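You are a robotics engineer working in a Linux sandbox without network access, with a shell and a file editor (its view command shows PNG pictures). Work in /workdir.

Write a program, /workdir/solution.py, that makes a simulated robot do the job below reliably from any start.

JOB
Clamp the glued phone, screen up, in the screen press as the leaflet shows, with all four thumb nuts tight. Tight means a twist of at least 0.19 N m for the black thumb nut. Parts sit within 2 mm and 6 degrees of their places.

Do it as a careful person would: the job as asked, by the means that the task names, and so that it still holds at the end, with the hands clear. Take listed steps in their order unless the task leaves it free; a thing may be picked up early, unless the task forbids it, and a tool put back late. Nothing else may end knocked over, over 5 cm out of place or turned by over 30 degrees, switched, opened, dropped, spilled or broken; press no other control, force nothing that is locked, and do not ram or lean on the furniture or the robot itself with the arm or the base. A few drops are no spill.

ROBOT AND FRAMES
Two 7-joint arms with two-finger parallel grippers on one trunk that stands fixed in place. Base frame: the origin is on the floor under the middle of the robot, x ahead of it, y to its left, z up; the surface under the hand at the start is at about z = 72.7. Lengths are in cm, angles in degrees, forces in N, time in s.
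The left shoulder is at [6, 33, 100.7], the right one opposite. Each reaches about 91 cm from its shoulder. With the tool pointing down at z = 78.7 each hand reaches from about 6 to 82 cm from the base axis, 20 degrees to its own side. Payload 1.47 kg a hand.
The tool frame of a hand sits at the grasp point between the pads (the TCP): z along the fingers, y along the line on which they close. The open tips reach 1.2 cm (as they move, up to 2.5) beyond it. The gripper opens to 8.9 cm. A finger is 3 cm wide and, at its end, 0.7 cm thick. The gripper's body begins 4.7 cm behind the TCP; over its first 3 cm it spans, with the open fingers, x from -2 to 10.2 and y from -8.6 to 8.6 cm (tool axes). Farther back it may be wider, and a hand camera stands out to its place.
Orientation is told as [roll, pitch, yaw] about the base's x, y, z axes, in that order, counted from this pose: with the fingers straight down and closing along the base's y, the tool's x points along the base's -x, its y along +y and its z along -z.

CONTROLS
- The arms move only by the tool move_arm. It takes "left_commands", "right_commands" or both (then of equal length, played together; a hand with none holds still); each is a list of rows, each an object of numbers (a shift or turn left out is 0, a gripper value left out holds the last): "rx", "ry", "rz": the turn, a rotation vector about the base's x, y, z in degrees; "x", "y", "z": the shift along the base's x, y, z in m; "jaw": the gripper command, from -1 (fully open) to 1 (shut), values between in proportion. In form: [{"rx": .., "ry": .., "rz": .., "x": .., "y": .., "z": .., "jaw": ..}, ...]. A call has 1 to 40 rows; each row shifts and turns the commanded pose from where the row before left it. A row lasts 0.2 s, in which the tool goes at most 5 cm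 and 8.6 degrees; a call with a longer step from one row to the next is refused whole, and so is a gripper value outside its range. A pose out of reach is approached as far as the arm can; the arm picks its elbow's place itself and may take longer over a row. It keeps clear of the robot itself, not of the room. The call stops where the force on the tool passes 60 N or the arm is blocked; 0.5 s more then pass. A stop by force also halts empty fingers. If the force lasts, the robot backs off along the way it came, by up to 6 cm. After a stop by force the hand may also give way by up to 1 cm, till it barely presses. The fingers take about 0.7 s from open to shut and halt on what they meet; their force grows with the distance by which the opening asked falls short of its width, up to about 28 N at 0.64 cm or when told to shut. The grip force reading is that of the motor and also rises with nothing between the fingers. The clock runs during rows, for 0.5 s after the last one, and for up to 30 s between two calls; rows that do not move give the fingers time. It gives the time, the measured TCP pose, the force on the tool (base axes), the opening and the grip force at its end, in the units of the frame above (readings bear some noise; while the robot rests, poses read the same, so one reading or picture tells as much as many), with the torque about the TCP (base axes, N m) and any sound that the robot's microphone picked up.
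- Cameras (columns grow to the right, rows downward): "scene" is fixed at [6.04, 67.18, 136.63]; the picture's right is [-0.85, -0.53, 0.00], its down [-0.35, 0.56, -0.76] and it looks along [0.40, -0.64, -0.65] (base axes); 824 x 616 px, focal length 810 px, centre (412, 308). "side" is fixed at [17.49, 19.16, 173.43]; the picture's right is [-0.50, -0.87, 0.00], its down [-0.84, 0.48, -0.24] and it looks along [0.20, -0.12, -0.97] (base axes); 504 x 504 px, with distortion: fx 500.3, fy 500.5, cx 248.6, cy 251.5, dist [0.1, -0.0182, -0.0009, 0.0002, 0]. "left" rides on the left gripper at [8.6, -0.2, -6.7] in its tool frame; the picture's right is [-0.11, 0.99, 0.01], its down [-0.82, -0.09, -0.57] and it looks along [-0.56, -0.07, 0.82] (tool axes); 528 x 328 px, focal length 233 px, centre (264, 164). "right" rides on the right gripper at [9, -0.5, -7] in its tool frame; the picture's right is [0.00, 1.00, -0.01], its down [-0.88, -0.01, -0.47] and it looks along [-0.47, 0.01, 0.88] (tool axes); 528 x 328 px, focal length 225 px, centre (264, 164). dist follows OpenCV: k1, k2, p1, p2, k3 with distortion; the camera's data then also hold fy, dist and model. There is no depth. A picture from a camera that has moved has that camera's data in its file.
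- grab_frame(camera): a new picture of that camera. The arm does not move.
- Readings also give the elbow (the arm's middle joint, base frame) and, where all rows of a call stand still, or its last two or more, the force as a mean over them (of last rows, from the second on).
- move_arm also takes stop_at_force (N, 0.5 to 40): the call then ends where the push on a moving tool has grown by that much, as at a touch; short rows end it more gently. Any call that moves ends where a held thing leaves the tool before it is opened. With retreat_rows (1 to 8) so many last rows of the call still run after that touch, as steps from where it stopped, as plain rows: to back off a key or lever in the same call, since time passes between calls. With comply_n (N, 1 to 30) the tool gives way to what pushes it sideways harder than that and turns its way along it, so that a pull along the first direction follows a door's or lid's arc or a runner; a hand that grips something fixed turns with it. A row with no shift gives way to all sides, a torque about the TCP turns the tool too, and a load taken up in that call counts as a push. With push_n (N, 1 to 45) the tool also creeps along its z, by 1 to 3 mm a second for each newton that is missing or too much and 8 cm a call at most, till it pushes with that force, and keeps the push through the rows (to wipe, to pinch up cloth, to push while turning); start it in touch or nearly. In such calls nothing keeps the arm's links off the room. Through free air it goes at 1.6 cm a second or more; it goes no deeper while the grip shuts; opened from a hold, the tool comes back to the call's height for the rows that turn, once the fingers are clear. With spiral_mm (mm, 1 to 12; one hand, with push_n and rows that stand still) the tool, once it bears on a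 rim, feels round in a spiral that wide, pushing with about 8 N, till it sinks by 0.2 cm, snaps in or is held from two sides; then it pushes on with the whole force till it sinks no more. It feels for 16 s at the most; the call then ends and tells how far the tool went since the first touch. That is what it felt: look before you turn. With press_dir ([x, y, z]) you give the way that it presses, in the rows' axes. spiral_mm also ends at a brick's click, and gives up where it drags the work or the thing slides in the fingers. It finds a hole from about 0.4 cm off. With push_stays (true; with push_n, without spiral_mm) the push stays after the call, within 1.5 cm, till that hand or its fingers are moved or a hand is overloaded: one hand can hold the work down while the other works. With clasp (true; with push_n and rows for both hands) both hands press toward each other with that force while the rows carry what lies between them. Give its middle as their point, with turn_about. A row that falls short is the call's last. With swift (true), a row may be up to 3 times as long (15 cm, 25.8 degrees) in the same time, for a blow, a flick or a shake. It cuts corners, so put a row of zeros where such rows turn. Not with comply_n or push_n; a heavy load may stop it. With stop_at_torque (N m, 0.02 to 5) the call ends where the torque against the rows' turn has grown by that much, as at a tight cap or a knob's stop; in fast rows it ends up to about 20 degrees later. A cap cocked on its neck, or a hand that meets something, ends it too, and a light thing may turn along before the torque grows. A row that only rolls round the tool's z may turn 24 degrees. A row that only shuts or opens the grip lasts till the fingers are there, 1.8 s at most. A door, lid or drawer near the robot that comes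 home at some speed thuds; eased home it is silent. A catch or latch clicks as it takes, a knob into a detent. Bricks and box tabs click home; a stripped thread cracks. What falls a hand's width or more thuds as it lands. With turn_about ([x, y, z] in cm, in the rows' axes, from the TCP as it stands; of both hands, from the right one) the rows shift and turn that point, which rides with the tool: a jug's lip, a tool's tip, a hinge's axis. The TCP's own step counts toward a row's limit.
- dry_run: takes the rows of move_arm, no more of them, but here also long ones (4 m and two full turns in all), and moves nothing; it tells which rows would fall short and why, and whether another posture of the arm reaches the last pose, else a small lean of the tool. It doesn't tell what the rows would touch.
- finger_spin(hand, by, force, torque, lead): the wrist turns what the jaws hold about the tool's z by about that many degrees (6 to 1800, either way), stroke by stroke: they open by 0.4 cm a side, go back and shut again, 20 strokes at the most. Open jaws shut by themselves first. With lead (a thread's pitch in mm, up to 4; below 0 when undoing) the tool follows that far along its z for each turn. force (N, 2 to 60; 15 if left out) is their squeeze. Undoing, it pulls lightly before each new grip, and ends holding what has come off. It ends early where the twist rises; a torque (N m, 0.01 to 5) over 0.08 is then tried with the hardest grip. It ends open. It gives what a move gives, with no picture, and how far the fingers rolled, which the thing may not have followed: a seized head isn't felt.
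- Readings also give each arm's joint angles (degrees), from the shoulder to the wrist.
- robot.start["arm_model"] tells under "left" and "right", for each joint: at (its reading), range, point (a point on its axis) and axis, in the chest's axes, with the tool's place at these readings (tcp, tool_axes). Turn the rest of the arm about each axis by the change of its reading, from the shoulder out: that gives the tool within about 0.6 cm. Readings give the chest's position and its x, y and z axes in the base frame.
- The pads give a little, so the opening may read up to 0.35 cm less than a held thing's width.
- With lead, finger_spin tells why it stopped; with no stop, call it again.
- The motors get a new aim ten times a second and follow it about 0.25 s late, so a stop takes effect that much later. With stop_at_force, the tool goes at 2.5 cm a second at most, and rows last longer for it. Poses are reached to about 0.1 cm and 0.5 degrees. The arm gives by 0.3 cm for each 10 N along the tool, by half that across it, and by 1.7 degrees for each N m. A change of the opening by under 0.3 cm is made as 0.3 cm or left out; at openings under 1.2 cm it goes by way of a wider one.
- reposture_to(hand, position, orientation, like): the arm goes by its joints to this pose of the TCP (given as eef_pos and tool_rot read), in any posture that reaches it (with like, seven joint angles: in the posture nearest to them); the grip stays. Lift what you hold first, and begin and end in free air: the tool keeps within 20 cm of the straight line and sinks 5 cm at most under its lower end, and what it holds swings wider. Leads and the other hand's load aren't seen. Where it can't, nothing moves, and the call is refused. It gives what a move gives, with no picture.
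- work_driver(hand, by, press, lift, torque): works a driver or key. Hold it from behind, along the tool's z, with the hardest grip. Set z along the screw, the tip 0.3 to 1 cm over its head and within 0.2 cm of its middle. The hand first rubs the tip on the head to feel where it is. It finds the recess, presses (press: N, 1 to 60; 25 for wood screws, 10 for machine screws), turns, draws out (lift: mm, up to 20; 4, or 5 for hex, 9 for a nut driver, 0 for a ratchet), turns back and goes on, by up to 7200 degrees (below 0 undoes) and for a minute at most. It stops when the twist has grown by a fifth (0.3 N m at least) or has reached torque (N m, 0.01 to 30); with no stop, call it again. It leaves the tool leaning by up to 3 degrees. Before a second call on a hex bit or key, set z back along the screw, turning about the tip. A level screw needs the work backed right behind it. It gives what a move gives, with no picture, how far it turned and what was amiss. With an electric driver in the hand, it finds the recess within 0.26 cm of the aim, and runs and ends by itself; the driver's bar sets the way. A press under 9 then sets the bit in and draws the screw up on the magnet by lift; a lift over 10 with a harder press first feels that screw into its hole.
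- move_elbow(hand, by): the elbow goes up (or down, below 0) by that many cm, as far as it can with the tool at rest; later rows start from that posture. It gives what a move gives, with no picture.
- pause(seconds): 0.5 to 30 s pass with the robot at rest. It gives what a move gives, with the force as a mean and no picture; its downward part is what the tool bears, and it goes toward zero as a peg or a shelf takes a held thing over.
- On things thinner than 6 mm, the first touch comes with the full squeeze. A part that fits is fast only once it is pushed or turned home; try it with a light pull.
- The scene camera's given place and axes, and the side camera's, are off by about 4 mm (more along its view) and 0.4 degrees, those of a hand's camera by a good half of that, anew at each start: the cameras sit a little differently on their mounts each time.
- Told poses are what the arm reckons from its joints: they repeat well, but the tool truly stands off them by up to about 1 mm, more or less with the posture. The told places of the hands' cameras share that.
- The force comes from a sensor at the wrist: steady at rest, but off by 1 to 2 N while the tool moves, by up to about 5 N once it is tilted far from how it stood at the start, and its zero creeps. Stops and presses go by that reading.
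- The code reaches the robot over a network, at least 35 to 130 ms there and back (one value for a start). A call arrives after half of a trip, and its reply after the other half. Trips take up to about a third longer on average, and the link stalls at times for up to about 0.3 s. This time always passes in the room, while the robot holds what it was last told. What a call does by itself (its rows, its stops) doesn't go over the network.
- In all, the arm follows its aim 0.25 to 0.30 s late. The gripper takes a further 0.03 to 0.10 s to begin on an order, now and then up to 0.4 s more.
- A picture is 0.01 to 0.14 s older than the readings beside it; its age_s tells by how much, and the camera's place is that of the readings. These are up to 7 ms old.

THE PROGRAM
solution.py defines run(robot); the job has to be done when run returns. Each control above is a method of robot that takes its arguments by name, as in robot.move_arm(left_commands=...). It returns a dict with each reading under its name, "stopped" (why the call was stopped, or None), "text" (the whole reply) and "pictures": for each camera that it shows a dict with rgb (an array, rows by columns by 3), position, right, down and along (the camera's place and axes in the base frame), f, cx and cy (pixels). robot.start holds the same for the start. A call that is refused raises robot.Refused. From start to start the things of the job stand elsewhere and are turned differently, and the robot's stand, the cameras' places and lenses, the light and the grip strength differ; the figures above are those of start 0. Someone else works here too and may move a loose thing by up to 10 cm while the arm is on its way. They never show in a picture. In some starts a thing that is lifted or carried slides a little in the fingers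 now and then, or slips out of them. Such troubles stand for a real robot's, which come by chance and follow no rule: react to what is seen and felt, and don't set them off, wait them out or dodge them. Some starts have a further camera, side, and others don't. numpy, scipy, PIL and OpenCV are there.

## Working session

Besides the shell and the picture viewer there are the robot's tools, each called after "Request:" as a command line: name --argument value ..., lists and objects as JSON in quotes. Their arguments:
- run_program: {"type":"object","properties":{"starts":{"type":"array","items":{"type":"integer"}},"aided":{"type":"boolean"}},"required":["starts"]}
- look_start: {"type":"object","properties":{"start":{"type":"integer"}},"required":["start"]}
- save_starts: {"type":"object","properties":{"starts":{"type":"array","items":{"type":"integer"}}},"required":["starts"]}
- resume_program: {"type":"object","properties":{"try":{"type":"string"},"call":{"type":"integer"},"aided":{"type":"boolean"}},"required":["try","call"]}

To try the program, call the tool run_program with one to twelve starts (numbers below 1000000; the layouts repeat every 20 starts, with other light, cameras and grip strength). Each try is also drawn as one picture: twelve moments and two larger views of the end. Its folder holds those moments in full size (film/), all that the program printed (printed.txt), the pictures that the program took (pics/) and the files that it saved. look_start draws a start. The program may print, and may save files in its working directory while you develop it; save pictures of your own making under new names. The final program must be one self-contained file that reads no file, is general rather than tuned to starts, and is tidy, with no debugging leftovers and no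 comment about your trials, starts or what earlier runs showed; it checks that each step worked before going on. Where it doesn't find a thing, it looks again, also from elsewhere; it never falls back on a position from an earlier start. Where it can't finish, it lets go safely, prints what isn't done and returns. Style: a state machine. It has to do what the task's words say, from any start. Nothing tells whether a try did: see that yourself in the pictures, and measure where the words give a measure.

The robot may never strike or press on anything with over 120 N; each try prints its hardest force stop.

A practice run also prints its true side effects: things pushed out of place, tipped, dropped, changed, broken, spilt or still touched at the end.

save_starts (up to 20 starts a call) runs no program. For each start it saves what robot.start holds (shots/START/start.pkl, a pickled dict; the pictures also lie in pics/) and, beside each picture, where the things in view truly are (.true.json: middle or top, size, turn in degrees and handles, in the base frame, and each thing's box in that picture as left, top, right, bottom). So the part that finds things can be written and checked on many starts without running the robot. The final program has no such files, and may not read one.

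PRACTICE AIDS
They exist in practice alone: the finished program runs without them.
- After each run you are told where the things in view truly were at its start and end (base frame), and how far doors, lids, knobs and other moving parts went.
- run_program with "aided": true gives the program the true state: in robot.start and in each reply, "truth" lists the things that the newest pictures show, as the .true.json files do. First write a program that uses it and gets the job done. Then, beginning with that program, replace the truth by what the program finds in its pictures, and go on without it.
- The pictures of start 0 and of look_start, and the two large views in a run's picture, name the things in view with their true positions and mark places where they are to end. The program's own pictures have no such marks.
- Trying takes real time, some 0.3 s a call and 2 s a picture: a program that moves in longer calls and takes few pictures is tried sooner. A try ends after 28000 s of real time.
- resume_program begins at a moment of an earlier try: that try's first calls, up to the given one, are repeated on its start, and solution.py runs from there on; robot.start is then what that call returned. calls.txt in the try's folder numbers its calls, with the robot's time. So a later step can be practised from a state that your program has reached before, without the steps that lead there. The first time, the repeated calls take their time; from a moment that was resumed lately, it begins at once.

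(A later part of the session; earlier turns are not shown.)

```bash
cd /workdir && ls && wc -l src/*.py && cat build.sh && cat ed.py && cat src/p7_job.py
```

```text
__pycache__
ba.py
build.sh
crops.py
dbg.py
dev.py
e40.py
e41.py
e42.py
e43.py
e44.py
e45.py
e46.py
e47.py
ed.py
fing.py
fingfit.py
last.py
lg.sh
meas.py
montage.py
ortho.py
perr.py
pics
runs
rv.py
shots
sm.sh
solution.py
src
src_bak1
src_bak2
src_bak3
src_bak4
src_bak5
src_bak6
start0
t1.py
t10.py
t11.py
t12.py
t13.py
t14.py
t15.py
t16.py
t17.py
t18.py
t19.py
t2.py
t20.py
t21.py
t22.py
t23.py
t24.py
t25.py
t26.py
t27.py
t28.py
t29.py
t3.py
t30.py
t31.py
t32.py
t33.py
t34.py
t35.py
t36.py
t37.py
t38.py
t39.py
t4.py
t40.py
t41.py
t42.py
t43.py
t44.py
t45.py
t46.py
t47.py
t48.py
t49.py
t5.py
t50.py
t51.py
t52.py
t53.py
t6.py
t7.py
t8.py
t9.py
tmp
x1.py
x2.py
x3.py
x4.py
x5.py
x6.py
x7.py
x8.py
x_fall.py
x_near.py
x_pad.py
x_stop.py
x_tmp.py
x_wash.py
xlib.py
   105 src/p1_geometry.py
   266 src/p2_models.py
   277 src/p3_vision.py
   337 src/p4_bench.py
   203 src/p5_arm.py
   258 src/p6_plan.py
   678 src/p7_job.py
  2124 total
#!/bin/bash
# [R=checkpoint] build.sh [extra.py] : debug build
cd /workdir
cat src/p1*.py dbg.py src/p[2-9]*.py $1 > solution.py
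if [ -n "$R" ]; then sed -i "s#^RESUME = None#RESUME = '/workdir/$(ls $R | tail -1)'#" solution.py; fi
python -m py_compile solution.py
import glob
def path(n): return glob.glob(f'/workdir/src/p{n}*.py')[0]
def sub(n,*pairs):
    p=path(n);s=open(p).read()
    for a,b in zip(pairs[::2],pairs[1::2]):
        assert s.count(a)==1,(s.count(a),a);s=s.replace(a,b)
    open(p,'w').write(s)
def span(n,a,b,new):
    p=path(n);s=open(p).read();assert s.count(a)==1,(s.count(a),a);i=s.index(a);j=s.index(b,i+1) if b else len(s)
    open(p,'w').write(s[:i]+new+s[j:])
# ---------------------------------------------------------------- the job

MAX_SETBACKS = 8  # in a row
MAX_SETBACKS = 5  #DBG
SEATED, TIGHT, TWIST = 0.14, 0.22, 0.28  # N m: a nut has met its washer; is surely tight; the aim


class State(Enum):
    SURVEY = auto()
    GAUGE = auto()
    CHOOSE = auto()
    SEARCH = auto()
    PICK = auto()
    SET_ASIDE = auto()
    INSERT = auto()
    PRESS_HOME = auto()
    STRAIGHTEN = auto()
    TIGHTEN = auto()
    CHECK = auto()
    RECOVER = auto()
    FINISH = auto()
    END = auto()


class Job:
    """A state machine: each state is the method of its name, which gives the next state."""

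    def __init__(self, robot):
        self.robot = robot
        self.state = State.SURVEY
        self.arms = [Arm(robot, "left"), Arm(robot, "right")]
        self.arm = self.arms[0]  # the one at work; the other rests
        self.bench = self.move = None
        self.held = None  # the pose of the part in the hand, in the tool frame
        self.perched = False  # whether a dowel was felt to stand on its hole's rim
        self.slack = []  # the nuts on the studs that are yet to be proved tight
        self.setbacks = 0  # since the last step that worked
        self.misses = 0  # grips tried since a part last got anywhere

    def run(self):
        while self.state is not State.END:
            name = self.state.name.lower()
            log("STATE", self.state.name, self.arm.readings.get("t"), time.strftime("%H:%M:%S")); checkpoint(self, self.state)  #DBG
            try:
                self.state = getattr(self, name)()
            except (Setback, self.robot.Refused, ValueError, LookupError, cv2.error) as trouble:
                print(f"{name}: {str(trouble)[:100]}")
                log("SETBACK", trouble, "" if isinstance(trouble, Setback) else __import__("traceback").format_exc())  #DBG
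                self.setbacks += 1
                if self.state is State.FINISH:
                    self.state = State.END
                else:
                    self.state = State.RECOVER if self.setbacks < MAX_SETBACKS else State.FINISH

    # ------------------------------------------------------------ means

    def aloft(self, pose):
        """The pose, raised till hand and part pass over the studs."""
        height = 15.0 if self.held is not None and self.move.part.kind == "pad" else 10.5
        return shifted(Z * max(0, self.bench.kit[2, 3] + height - pose[2, 3])) @ pose

    def route(self, arm, start, goal):
        """Poses from the start to above the goal, over the kit and clear of the leaflet."""
        for back in (0, 7, 14):
            stops = [start, self.aloft(start), self.aloft(goal)]
            if back:
                stops[2:2] = [shifted(-X * back) @ stop for stop in stops[1:]]
            poses = [pose for a, b in zip(stops, stops[1:]) for pose in arm.between(a, b)]
            gaps = [gap_to(HAND_BOXES, carry(inverse(pose), self.bench.leaflet)) for pose in poses]
            if min(gaps) > min(2.0, gaps[0] - 0.1, gaps[-1] - 0.1):
                break
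        return poses

    def travel(self, goal, width=None):
        stopped = self.arm.follow(self.route(self.arm, self.arm.pose, goal), width)
        self.arrive(self.aloft(goal), stopped)
        self.arm.tuck_elbow()

    def approach(self, goal, width=None):
        """Go straight to a pose among the things, with nothing to be touched on the way."""
        self.arrive(goal, self.arm.go(goal, width, step=0.4, stop_at_force=5))

    def arrive(self, goal, stopped):
        pose = self.arm.pose
        if stopped or distance(pose, goal) > 0.6 or np.linalg.norm(turn_between(pose, goal)) > 3:
            log("short", place_of(pose), place_of(goal), turn_between(pose, goal), self.arm.read("joint angles"))  #DBG
            raise Setback(stopped or "the hand fell short")

    def rest(self):
        """Take the hand as near to its resting place as it gets, and unwind the arm from there."""
        stopped = self.arm.follow(self.route(self.arm, self.arm.pose, self.arm.home))
        if self.arm.above(self.bench.kit) < 17:
            raise Setback(stopped or "the hand fell short")
        self.arm.unwind()

    def use(self, arm):
        """Work with this arm. The one at work rests if it's the other, or its wrist is flipped."""
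        if arm is not self.arm or arm.read("joint angles")[5] < 0:
            self.rest()
            self.arm = arm

    def look(self):
        return self.bench.balance(self.arm.look())

    def overview(self, arm, offset=0.0):
        """Pictures of this arm's half of the bench, from above."""
        self.use(arm)
        views = []
        for x, y in ((-7, 6), (-7, 28), (8, 26), (8, 4)):
            camera = place_of(self.bench.at(x + offset, (y + offset) * arm.side, 27))
            camera[1] = arm.side * max(arm.side * camera[1], -12)
            poses = [tool_pose(camera + X * dx, yaw, lean) @ shifted([-9, 0, 7]) for dx in (0, 4, -4, 8, -8)
                     for lean in (22, 12, 32, 0) for yaw in (180, 180 - 35 * arm.side)]
            pose = next((pose for pose in poses if Planner.strain(arm, pose) < 2.0), None)
            if pose is not None:
                self.travel(pose, FULL_OPEN)
                views.append(self.look())
        return views

    def sight_press(self, view, near, part):
        """Find the press anew behind a part, the most exactly about a place; tells if it's seen."""
        bench = self.bench
        view = view.behind([(bench.shapes[other.kind], other.pose, 0.15 if other is part else 0.05)
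                            for other in bench.fitted + bench.loose + [part]])
        for doubt, enough in ((1, 0.7), (3, 0.5)):
            found = fit(bench.press, bench.base, [view], np.array([0.25, 0.25, 0]) * doubt,
                        (0.15, 0.15, 0.8 * doubt), pivot=place_of(near))
            log("press", carry(found.pose @ inverse(bench.base), place_of(near)) - place_of(near), turn_between(bench.base, found.pose), found.score, round(found.length))  #DBG
            if found.score > enough:
                spot = carry(inverse(bench.base), place_of(near))
                bench.move_press(level(carry(found.pose, spot), yaw_of(found.pose)) @ shifted(-spot))
                return True
        return False

    def sight_held(self, view):
        """Measure how the part sits in the fingers, where it may have slid."""
        tool, kind = self.arm.pose, self.move.part.kind
        shape, guess = self.bench.shapes[kind], tool @ self.held
        if not self.arm.holding:
            raise Setback(f"the {kind} has left the fingers")
        if kind == "pad":
            return self.sight_pad(view)
        if kind == "mould":  # it gives in the grip
            shape = shape.scaled([1, self.arm.width / (WIDTHS[kind] * self.bench.scale), 1])
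        slide = (0.5, 0.04, 0.3), (0.5, 3 if kind in ROUND else 6, 0.7)
        still, slid = (fit(shape, guess, [view], *doubts, kind, 0.005, tool[:3, :3], carry(tool, Z * 2))
                       for doubts in ((0.04, 0.4), slide))
        before, after = (view.project(carry(pose, shape.cloud))[:, 1] for pose in (guess, slid.pose))
        log("held", *[x for f in (still, slid) for x in ((place_of(f.pose) - place_of(guess)) @ tool[:3, :3], turn_between(guess, f.pose) @ tool[:3, :3], f.score)])  #DBG
        if max(still.score, slid.score) < 0.45 and kind not in ROUND:
            raise Setback(f"the {kind} is not seen in the fingers")
        if slid.score > max(still.score + 0.12, 0.6) and np.abs(after - before).mean() > 1.8:
            log("SLID", np.abs(after - before).mean())  #DBG
            self.held = inverse(tool) @ slid.pose
        elif kind not in ROUND and still.score > 0.6:
            self.held = inverse(tool) @ still.pose

    def sight_pad(self, view):
        """The pad bends: only the hole in its short end tells how far it has slid."""
        guess, end = self.arm.pose @ self.held, copy.copy(self.bench.shapes["pad"])
        hole = np.sign(self.held[0, 0]) * HOLES[0][0] * self.bench.scale * X
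        end.edges = end.edges[np.abs(end.edges[:, 0] - hole[0]) < 1.2]
        drooping = guess @ turned(np.cross(Z, unit(hole)) * 11, hole)
        found = max((fit(end, shifted(Z * rise) @ drooping, [view], (0.4, 0.05, 0.3), (0, 5, 0.3), "pad",
                         axes=guess[:3, :3], pivot=carry(guess, hole + Z * rise)) for rise in (0.2, 0.7)),
                    key=lambda found: found.score)
        slid = (carry(inverse(guess) @ found.pose, hole) - hole)[0]
        log("pad end", carry(inverse(guess) @ found.pose, hole) - hole, turn_between(guess, found.pose) @ guess[:3, :3], found.score)  #DBG
        if found.score < 0.6:
            raise Setback("the pad is not seen in the fingers")
        if abs(slid) > 0.3:
            self.held = self.held @ shifted(X * slid)

    def tool_for(self, goal):
        """The tool's pose that brings the held part to a pose."""
        part = self.arm.pose @ self.held
        turn = (swing_between(part[:3, 2], goal[:3, 2]) if self.move.part.kind in ROUND
                else turn_between(part, goal))
        return shifted(place_of(goal) - place_of(part)) @ turned(turn, place_of(part)) @ self.arm.pose

    def line_up(self, goal, height):
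        """Bring the held part so high above its goal; gives the tool's pose for the goal."""
        bench, arm = self.bench, self.arm
        on_press = inverse(bench.base) @ goal
        for _ in range(4):
            view = self.look()
            self.sight_held(view)
            if distance(goal, bench.base) < 10:
                if not self.sight_press(view, goal, Part(self.move.part.kind, arm.pose @ self.held)):
                    raise Setback("the press is not where it was seen")
                goal = bench.base @ on_press
            tool = self.tool_for(goal)
            if np.linalg.norm(turn_between(tool, self.move.place)) > 20:
                raise Setback(f"the {self.move.part.kind} has turned in the fingers")
            above = shifted(Z * height) @ tool
            if distance(above, arm.pose) < 0.4 and np.linalg.norm(turn_between(above, arm.pose)) < 2:
                break
            self.approach(shifted(Z * max(0, arm.above(above) - 1)) @ above)
            self.approach(above)
        return tool

    def hover(self, tool):
        """Each move ends a little off: repeat till the part is exactly over its goal."""
        arm, kind = self.arm, self.move.part.kind
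        leeway = [0.6, 0.6, 5 if kind in ROUND else 0.4 if kind == "pad" else 0.15]
        for _ in range(8):
            if (np.abs(turn_between(arm.pose, tool)) < leeway).all():
                break
            self.approach(shifted(Z * 0.3) @ tool @ turned(Z * 1.5))
            self.approach(tool)
        aim = place_of(tool @ self.held)
        for height in (0, 0.25) * 4:
            self.approach(shifted(aim + Z * height - place_of(arm.pose @ self.held)) @ arm.pose)
            if np.linalg.norm((aim - place_of(arm.pose @ self.held))[:2]) < 0.03:
                break

    def drape(self, tool):
        """Lay the pad's long, hanging end beyond its dowel; draw it on with the short end raised."""
        pad = tool @ self.held
        back = -np.sign(self.held[0, 0]) * pad[:3, 0]
        for out, up, pitch in ((3.2, 5.5, 0), (3.0, 1.4, 0), (2.0, 1.3, 15), (0.3, 1.0, 15), (0.1, 0.6, 0)):
            raised = turned(np.cross(Z, back) * pitch, place_of(pad) - 1.2 * back) @ tool
            self.approach(shifted(back * out + Z * up) @ raised)

    def lower(self, tool, depth):
        """Bring the held part down, from so high over its seat; at a rim, feel for the way in."""
        arm, kind = self.arm, self.move.part.kind
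        def note(n): log(n, place_of(arm.pose @ self.held) - place_of(tool @ self.held), turn_between(tool, arm.pose), "depth", depth, arm.read("force"), arm.readings["t"])  #DBG
        rings = dict(mould=[0.08], plate=[0.08], phone=[0.07, 0.14]).get(kind, [])
        for nudge in np.vstack([0 * X] + [compass(6) * radius for radius in rings]):
            if nudge.any():
                arm.shift(Z * 0.5)
            self.hover(shifted(nudge + Z * (depth + 0.3)) @ tool)
            arm.bear_down(3, 2.0)
            note("entry")  #DBG
            if arm.above(tool) < depth - 0.2:
                break
            arm.picture()  #DBG
        else:
            arm.bear_down(10, 0.6, spiral_mm=3)
            note("spiral")  #DBG
        enough = dict(pad=0.35, nut=THREAD + 0.3).get(kind, 0.25)
        if arm.above(tool) > enough - 0.1:
            arm.bear_down(5, 1.6 + 0.8 * arm.above(tool), comply_n=2)
            note("sunk")  #DBG
        if kind in ("sleeve", "plate", "washer", "nut") and arm.above(tool) > enough - 0.05:
            arm.bear_down(10, 0.6, spiral_mm=2)  # it has caught on a stud
            note("ledge")  #DBG
        if arm.above(tool) > enough:
            arm.picture()  #DBG
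            raise Setback(f"the {kind} did not go down")

    def sound(self, tool, depth):
        """Feel beside the hole how far the dowel sticks out; gives the tool's pose that seats it."""
        arm, goal = self.arm, tool @ self.held
        beside = shifted(1.5 * unit((place_of(self.bench.base) - place_of(goal)) * [1, 1, 0]) + Z * depth) @ tool
        self.approach(shifted(Z * 0.8) @ beside)
< truncated lines 389-525 >
...nd distance(found.pose, seat) < leeway:
                return True
        return False

    # ------------------------------------------------------------ states

    def survey(self):
        """Calibrate the cameras, and find the kit, the leaflet and the table."""
        for arm in self.arms:
            way = place_of(arm.home) - 7 * arm.side * Y - place_of(arm.pose)
            arm.follow([shifted(way * s) @ arm.pose for s in spread(0, 1, 4 / (1 + np.linalg.norm(way)))[1:]])
        for arm in self.arms:
            arm.unwind()
        views = []
        for arm in self.arms:
            shots = []
            for x, y, lean, width in ((56, 26, 25, FULL_OPEN), (58, 8, 30, 1.2), (50, 2, 15, 4.0), (46, 16, 10, 6.5)):
                arm.go(tool_pose([x, y * arm.side, 103], 180, lean), width)
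                shots.append((arm.picture(), arm.pose, arm.width))
            arm.go(arm.home)
            arm.unwind()
            arm.calibrate(shots)
            views += [arm.view_of(*shot) for shot in shots]
        bench = Bench.find(views)
        if bench is None or not bench.find_leaflet([bench.balance(view) for view in views][1::4]):
            raise Setback("the press or its leaflet is not to be seen")
        log("bench", place_of(bench.kit), yaw_of(bench.kit), bench.scale)  #DBG
        bench.find_table(views)
        self.bench = bench
        return State.GAUGE

    def gauge(self):
        """Each hand feels how high the press is and sees it from close by; then they agree."""
        bench, fits = self.bench, {}
        for arm in self.arms:
            ways = [way for way in self.touches(place_of(bench.at(-2, 3.5 * arm.side, 0)), [arm]) if way[0] < 6]
            if not ways:
                continue
            kit, views = shifted(Z * self.touch(ways, 3)) @ bench.kit, []
            for way in ([0, 0, 7], [-2, 0, 5]):
                self.travel(shifted(way) @ arm.pose)
                arm.set_width(FULL_OPEN)
                views.append(self.look())
            fits[arm] = fit(bench.press, kit, views, (0.3, 0.3, 0), (0.2, 0.2, 0.5), stretch=0.02, pivot=place_of(kit))
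            log("gauge", arm.name, place_of(fits[arm].pose), yaw_of(fits[arm].pose), fits[arm].scale, fits[arm].score)  #DBG
        if min((found.score for found in fits.values()), default=0) < 0.6:
            raise Setback("the press is not where it was seen")
        *place, yaw, scale = np.mean([[*place_of(found.pose), yaw_of(found.pose), found.scale]
                                      for found in fits.values()], axis=0)
        for arm, found in fits.items():
            arm.offset = arm.offset + place - place_of(found.pose)
        bench.kit = bench.base = level(place, yaw)
        bench.set_scale(bench.scale * scale)
        bench.gauged = True
        return State.SEARCH

    def search(self):
        """Look over the whole bench, each time from other places."""
        offset = (0, -4, 4)[self.setbacks % 3]
        arms = sorted(self.arms, key=lambda arm: arm is not self.arm)
        views = [view for arm in arms for view in self.overview(arm, offset)]
        self.bench.find_press(views)
        self.bench.take_stock(views)
        return State.CHOOSE

    def choose(self):
        """Decide which part goes next, with which hand and grip."""
        kind = self.bench.due
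        if self.slack or kind is None:
            return State.TIGHTEN if self.slack else State.FINISH
        planner = Planner(self.bench, self.arms, kind)
        parts = [part for part in self.bench.loose if part.kind == kind]
        for part in parts:
            if self.bench.seat_of(part) is not None and not self.perched:
                self.move = Move(part, seat=self.bench.seat_of(part))
                return State.PRESS_HOME if kind == "dowel" else State.CHECK
        chance = np.random.default_rng(self.setbacks)  # after setbacks, other ways get their turn

        def rank(move):
            return move.cost + 0.3 * (move.arm is not self.arm) + chance.uniform(0, 2 * max(self.setbacks - 1, 0))

        for relays in np.roll(range(3), -(self.misses // 3)):  # a grip that keeps failing is left
            moves = [move for part in parts for move in planner.moves(part, relays)]
            for move in sorted(moves, key=rank)[:8]:
                self.use(move.arm)
                poses = (self.route(move.arm, move.arm.pose, move.pick) + [move.pick] * 3
                         + self.route(move.arm, move.pick, move.place) + [move.place])
                if move.arm.can_follow(poses):
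                    self.move = move
                    log("MOVE", kind, move.arm.name, move.cost, "relays", relays, self.bench.middle(move.part), "yaw/lean", np.array([tool_yaw(move.pick) % 360, np.degrees(np.arcsin(move.pick[2, 0])), tool_yaw(move.place) % 360, np.degrees(np.arcsin(move.place[2, 0]))]).round(), "seat", move.seat)  #DBG
                    return State.PICK
        raise Setback(f"no {kind} is within reach" if parts else f"no {kind} is to be seen")

    def pick(self):
        """Measure the part from close by, grip it and lift it."""
        arm, bench, move = self.arm, self.bench, self.move
        part, width = move.part, move.grip.width
        grasp = move.grip.tool
        part.pose = move.pick @ inverse(grasp)  # the one of its like poses that the grip is made for
        self.perched, self.misses = False, self.misses + 1
        bench.doubted.append(part)
        for share in (1, 0.5, 0):  # a hand that is to lean back looks from as upright as it can
            upright = turned(Y * share * max(0, -tool_lean(move.pick)))
            lookout = shifted(Z * 3) @ move.pick @ upright
            if tool_lean(move.pick) > -3 or arm.can_follow(self.route(arm, arm.pose, lookout) + [lookout]):
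                break
        self.travel(lookout, min(width + 3, FULL_OPEN))
        views = []
        for doubt, height in ((2.0, 3.0), (0.7, None)):
            views.append(self.look())
            seen = bench.measure(part, bench.blind(part.kind, views), doubt)
            latest = bench.measure(seen, bench.blind(part.kind, views[-1:]), 0.3)
            log("seen", bench.middle(seen) - bench.middle(part), tilt_of(seen.pose), np.array(seen.detail), bench.middle(latest) - bench.middle(seen), latest.quality)  #DBG
            if latest.quality < dict(phone=0.65, pad=0.5, washer=0.3).get(part.kind, 0.4):
                raise Setback(f"the {part.kind} is not where it was seen")
            part.pose = seen.pose
            if height:
                self.approach(shifted(Z * height) @ part.pose @ grasp @ upright)
        tool = self.reach_down(part.pose @ grasp, part.kind)
        if not arm.grip(width, part.kind in SOFT):
            raise Setback(f"the fingers did not get the {part.kind}")
        log("grip", arm.width - width, arm.read("grip_force"), arm.read("force"))  #DBG
        move.pick = arm.pose
        miss = inverse(arm.pose) @ tool  # across the pads, the grip has made up for it
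        self.held = (shifted(place_of(miss) * [1, 0, 1]) @ turned(Y * turn_between(np.eye(4), miss))
                     @ inverse(grasp))
        bench.loose.remove(part)
        bench.doubted.remove(part)
        if arm.shift(Z * 1.5, 0.4) or not arm.holding:
            raise Setback(f"the {part.kind} did not come up")
        return State.SET_ASIDE if move.seat is None else State.INSERT

    def set_aside(self):
        """Put the part down where it can be taken with another grip or hand."""
        move = self.move
        self.travel(move.place)
        self.put_down(self.line_up(move.goal, 1.2))
        self.bench.loose.append(Part(move.part.kind, move.goal))
        self.arm.shift(Z * 3)
        self.misses = 0
        return State.CHOOSE

    def insert(self):
        """Carry the part to its seat, lower it there and let go."""
        move, kind = self.move, self.move.part.kind
        self.travel(move.place)
        depth = self.bench.entry(kind) - move.goal[2, 3]
        tool = self.line_up(move.goal, depth + (5.5 if kind == "pad" else 0.8))
        if kind == "pad":
            self.drape(shifted(Z * depth) @ tool)
        (self.work_in if kind == "dowel" else self.lower)(tool, depth)
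        self.release()
        self.arm.shift(Z * 3, 1.0)
        return State.PRESS_HOME if kind in ("dowel", "pad") else State.CHECK

    def press_home(self):
        """Feel that a dowel is down, or that both come through the pad; else press till it's so."""
        bench, kind = self.bench, self.move.part.kind
        pressed = False
        if kind == "dowel" and distance(self.arm.pose, seat := bench.seat(kind, self.move.seat)) < 10:
            self.sight_press(self.look(), seat, Part(kind, seat))  # it may have been dragged
        for number in [self.move.seat] if kind == "dowel" else range(len(HOLES)):
            ways = self.touches(carry(bench.seat("dowel", number), Z * HEIGHTS["dowel"] * bench.scale))
            height = self.touch(ways, 4)
            self.perched = kind == "dowel" and height > HOLE_DEPTH - 0.2
            for enough, force in ((0.1, 25), (0.12, 45), (0.2, 45)) if kind == "dowel" else ((0.35, 8),):
                if height < enough or self.perched:
                    break
                self.arm.bear_down(force, 5, **dict(comply_n=1) if kind == "dowel" else dict(spiral_mm=4))
                self.arm.bear_down(1, 2.5, comply_n=1)
                self.arm.shift(Z * 1.2)
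                height, pressed = self.touch(ways, 4), True
            if not -0.22 < height < (0.22 if kind == "dowel" else 0.35):
                raise Setback(f"the {kind} is not home")
        return State.STRAIGHTEN if pressed and kind == "dowel" else State.CHECK

    def straighten(self):
        """A tight dowel keeps any lean that it got: pinch it upright from two directions."""
        bench, seat = self.bench, self.move.seat
        dowel = Part("dowel", bench.seat("dowel", seat))
        arm, *tools = Planner(bench, self.arms, "dowel").pinches(dowel, self.arm)
        self.use(arm)
        for grasp in inverse(dowel.pose) @ tools:
            self.travel(dowel.pose @ grasp, WIDTHS["dowel"] + PLAY)
            self.approach(shifted(Z * 3) @ dowel.pose @ grasp)
            self.sight_press(self.look(), dowel.pose, dowel)
            self.approach(bench.seat("dowel", seat) @ grasp)
            if not arm.grip(WIDTHS["dowel"] * bench.scale):
                raise Setback("the dowel is not in its hole")
            log("pinch", round(tool_yaw(arm.pose)), arm.width, arm.read("force"))  #DBG
            self.release()
            arm.shift(Z * 3, 1.0)
        arm.picture()  #DBG
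        return State.CHECK

    def check(self):
        """Count the part as fitted if it is seen in its place; a dowel has been felt there."""
        bench, move = self.bench, self.move
        kind = move.part.kind
        part = Part(kind, bench.seat(kind, move.seat), seat=move.seat)
        if not (kind == "dowel" or (self.shows(part, THREAD, 0.5) if kind == "nut" else self.shows(part))):
            raise Setback(f"the {kind} is not seen in its place")
        bench.fitted.append(part)
        bench.move_press(bench.base)
        if kind == "nut":  # after the last one, the others are tried once more
            nuts = [other for other in bench.fitted if other.kind == kind]
            self.slack = [part] if bench.due else nuts[::-1]
        self.setbacks = self.misses = 0
        return State.CHOOSE

    def tighten(self):
        """Run a nut down stroke by stroke, till it stands against the full twist."""
        nut, width = self.slack[0], WIDTHS["nut"] * self.bench.scale
        for arm, stroke in Planner(self.bench, self.arms, "nut").strokes(nut, self.arm):
            self.use(arm)
            if arm.can_follow(self.route(arm, arm.pose, stroke[0]) + stroke):
                break
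        else:
            raise Setback("a nut is out of reach")
        self.travel(stroke[0], width + PLAY)
        self.approach(stroke[0])
        angle, seated, passes = NOTCH * (len(stroke) - 1), nut.snug, 0
        drift = np.zeros(3)  # where the stud is felt to be, from where it was seen
        for _ in range(6 + int(1.6 * 360 * THREAD / PITCH / angle)):
            axis = place_of(nut.pose) + drift
            zero, push = arm.twist_about(axis), -arm.read("force")
            if not arm.grip(width):
                self.slack.remove(nut)
                self.bench.fitted.remove(nut)
                raise Setback("the nut is not on its stud")
            push += arm.read("force")
            if seated:
                twist = self.wring(axis, zero)
                seated, passes = twist > SEATED, passes + (twist >= TIGHT)
                if twist >= TWIST or passes == 2:  # else the pads slip before that
                    break
            else:
                nut.run += PITCH * angle / 360
                seated = bool(self.sweep(angle, axis, nut.run < 0.96 * THREAD, stop_at_torque=SEATED))
                log("stroke", place_of(arm.pose) - place_of(stroke[-1]), round(tool_yaw(arm.pose) % 360), push, arm.read("force"), drift[:2], arm.readings["t"])  #DBG
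            push += arm.read("force")
            self.release()
            drift += GIVE * (push - arm.read("force")) / 2 * [1, 1, 0]
            back = NOTCH * np.argmin([np.linalg.norm(turn_between(arm.pose, tool)) for tool in stroke])
            start = shifted(drift) @ stroke[0]
            self.arrive(start, self.sweep(-back, axis, True, [start]))
        else:
            raise Setback("the nut does not get tight")
        self.release()
        arm.shift(Z * 2, 1.0)
        if not (nut.snug or self.shows(nut)):
            raise Setback("the nut is not down on its washer")
        nut.snug = True
        self.slack.remove(nut)
        self.setbacks = 0
        return State.CHOOSE

    def recover(self):
        """Try once more with a part that is still held; else empty the hand and look again."""
        if self.bench is None:
            return State.SURVEY
        if (self.held is not None and self.move.seat is not None and self.setbacks % 2
                and self.arm.holding and self.rise()):
            return State.INSERT
        self.empty_hand()
        self.rest()
        return State.SEARCH if self.bench.gauged else State.SURVEY

    def finish(self):
        """Tell what is left undone, and take the hands away."""
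        if self.bench is None:
            print("Not done: the press was not found, so nothing is fitted.")
            return State.END
        undone = [f"{len(seats)} x {kind} to fit" for kind in ORDER if (seats := self.bench.free_seats(kind))]
        undone += [f"{len(self.slack)} x nut to prove tight"] * bool(self.slack)
        print(f"Not done: {', '.join(undone)}." if undone else "The phone is clamped.")
        self.empty_hand()
        self.rest()
        return State.END


def run(robot):
    robot = Counted(robot)  #DBG
    if RESUME: return resume(robot)  #DBG
    Job(robot).run()
```

```bash
cd /workdir && sed -n 236,380p src/p7_job.py
```

```text
            if arm.above(tool) < depth - 0.2:
                break
            arm.picture()  #DBG
        else:
            arm.bear_down(10, 0.6, spiral_mm=3)
            note("spiral")  #DBG
        enough = dict(pad=0.35, nut=THREAD + 0.3).get(kind, 0.25)
        if arm.above(tool) > enough - 0.1:
            arm.bear_down(5, 1.6 + 0.8 * arm.above(tool), comply_n=2)
            note("sunk")  #DBG
        if kind in ("sleeve", "plate", "washer", "nut") and arm.above(tool) > enough - 0.05:
            arm.bear_down(10, 0.6, spiral_mm=2)  # it has caught on a stud
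            note("ledge")  #DBG
        if arm.above(tool) > enough:
            arm.picture()  #DBG
            raise Setback(f"the {kind} did not go down")

    def sound(self, tool, depth):
        """Feel beside the hole how far the dowel sticks out; gives the tool's pose that seats it."""
        arm, goal = self.arm, tool @ self.held
        beside = shifted(1.5 * unit((place_of(self.bench.base) - place_of(goal)) * [1, 1, 0]) + Z * depth) @ tool
        self.approach(shifted(Z * 0.8) @ beside)
        if not arm.feel(shifted(-Z) @ beside, 3, 0.06):
            raise Setback("the dowel met nothing")
        longer = arm.above(beside)
        log("sound", longer, arm.read("force"))  #DBG
        sight = carry(arm.pose, HAND_BOXES[0, :3]) - carry(arm.pose @ self.held, Z)
        way = sight / sight[2] if abs(longer) > 0.12 else Z  # pictures miss only what lies along this
        self.held = inverse(arm.pose) @ shifted(-way * longer) @ arm.pose @ self.held
        arm.shift(Z * 0.4)
        return self.tool_for(goal)

    def work_in(self, tool, depth):
        """Start the dowel in its hole, and bring it as far down as the fingers can."""
        arm, tool = self.arm, self.sound(tool, depth)
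        def note(n, *a): log(n, place_of(arm.pose @ self.held) - place_of(tool @ self.held) - Z * depth, turn_between(tool, arm.pose), arm.read("force"), *a)  #DBG
        self.hover(shifted(Z * (depth + 0.3)) @ tool)
        arm.bear_down(3, 2.0)
        note("first", depth)  #DBG
        for search in ({}, dict(spiral_mm=6 if self.setbacks else 3)):
            arm.bear_down(9, 0.6 if search else 2.0, **search)
            note("spiral" if search else "entry")  #DBG
            self.twist(tool, depth)
            if arm.above(tool) < depth - 0.2:
                return
        raise Setback("the dowel did not find its hole")

    def twist(self, tool, depth):
        """Turn a dowel that binds, under a light push: at some turn it slides home."""
        arm, axis = self.arm, place_of(self.arm.pose @ self.held)
        planner = Planner(self.bench, self.arms, "dowel")
        angles = planner.swivel(arm, shifted(-Z * arm.above(self.move.place)) @ arm.pose, axis)
        angle = 0
        for aim in angles:
            if arm.above(tool) < 0.12:
                break
            shares = spread(0, 1, NOTCH / abs(aim - angle))[1:]
            arm.bear_down(7, 1.0, [turned(Z * (aim - angle) * share, axis) @ arm.pose for share in shares])
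            angle = aim
            log("turn", place_of(arm.pose @ self.held) - place_of(tool @ self.held) - Z * depth, turn_between(tool, arm.pose), arm.read("force"), aim, len(angles))  #DBG

    def touches(self, point, arms=None):
        return Planner(self.bench, arms or self.arms, "dowel").touches(point, self.arm)

    def touch(self, ways, force):
        """Feel for a point with shut fingertips; gives how far above it they met something."""
        arm, tool = cheapest(ways)
        self.use(arm)
        if distance(arm.pose, tool) > 4 or arm.width > 0.2:
            self.travel(tool)
            arm.set_width(0)
        self.approach(shifted(Z * 1.3) @ tool)
        if not arm.feel(shifted(-Z * 1.3) @ tool, force, 0.08):
            raise Setback("the fingertips met nothing")
        log("touch", arm.name, place_of(arm.pose) - place_of(tool), tool_yaw(tool), np.degrees(np.arcsin(tool[2, 0])))  #DBG
        return arm.above(tool)

    def reach_down(self, tool, kind):
        """Lower the open fingers round a part; gives the pose that suits it, by feel if it lies flat."""
        arm, width = self.arm, self.move.grip.width
        tips = carry(tool, corners_of(finger_boxes(width)))
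        flat = kind in ROUND and (tips[:, 2] - self.bench.ground(tips)).min() < SKIN + 0.15
        self.approach(shifted(Z * 2.5) @ tool, width + PLAY)
        met = arm.feel(shifted(Z * 0.3 * flat) @ tool, 4, 0.25)
        if flat and not met:
            arm.feel(shifted(-Z * 0.25) @ tool, 3, 0.06)
        log("down", place_of(arm.pose) - place_of(tool), flat)  #DBG
        if distance(arm.pose, tool) > 0.35:
            raise Setback(f"something is in the way of the fingers at the {kind}")
        if flat:
            tool = shifted(Z * arm.above(tool)) @ tool
            arm.shift(Z * 0.1)
        return tool

    def release(self):
        self.arm.set_width(self.arm.gripped[1] + 0.65)
        self.held = None

    def put_down(self, tool):
        """Lower the held part till it rests, at about this pose of the tool, and let go."""
        self.arm.feel(shifted(Z * 0.5) @ tool, 5, 0.4)
        self.arm.feel(shifted(-Z * 0.5) @ tool, 3, 0.06)
        log("put down", place_of(self.arm.pose) - place_of(tool))  #DBG
        self.release()

    def rise(self):
        """Draw the hand straight up; tells whether it came free."""
        return not self.arm.feel(self.aloft(self.arm.pose), 12, 0.5)

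    def empty_hand(self):
        """Put a held part back, or leave it where it sticks, and get the hand clear."""
        arm, move = self.arm, self.move
        if self.held is not None and arm.holding and self.rise():
            arm.follow(self.route(arm, arm.pose, move.pick))
            if not arm.lost:
                self.put_down(shifted(-Z * arm.above(move.pick)) @ arm.pose)
        else:
            arm.set_width(arm.width + 1.0)
        self.held = None
        self.rise()

    def sweep(self, angle, axis, fast, then=(), **options):
        """Turn the hand clockwise round a stud, and go on; gives why it was stopped, or None."""
        start = self.arm.pose
        if fast and start[2, 2] < -0.999:  # a mere roll may go in long steps
            poses = [start @ turned(Z * angle * s) for s in spread(0, 1, 22.6 / (abs(angle) + 0.1))]
        else:
            poses = [shifted(-Z * PITCH * angle * s / 360) @ turned(-Z * angle * s, axis) @ start
                     for s in spread(0, 1, 7.6 / (abs(angle) + 0.1))]
        return self.arm.follow(poses[1:] + list(then), **options)

    def wring(self, axis, zero):
        """Turn the gripped nut bit by bit, up to the full twist; gives the most that it bore."""
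        arm, start, twists = self.arm, self.arm.pose, [0.0]
        while twists[-1] < TWIST and turn_between(arm.pose, start)[2] < 44 and len(twists) < 25:
            arm.follow([turned(-Z * np.clip(25 * (TWIST - twists[-1]), 2, 5), axis) @ arm.pose])
            twists.append(arm.twist_about(axis) - zero)
            if "crack" in arm.readings["text"]: log("CRACK")  #DBG
        log("wring", turn_between(start, arm.pose)[2], np.array(twists[1:]), arm.read("force"))  #DBG
        return max(twists)

    def shows(self, part, height=0.0, leeway=0.25):
        """Whether a picture, from here or else from aside, shows a part so high over its seat."""
        bench, kind, start = self.bench, part.kind, self.arm.pose
        if np.linalg.norm((start - part.pose)[:2, 3]) > 4:
```

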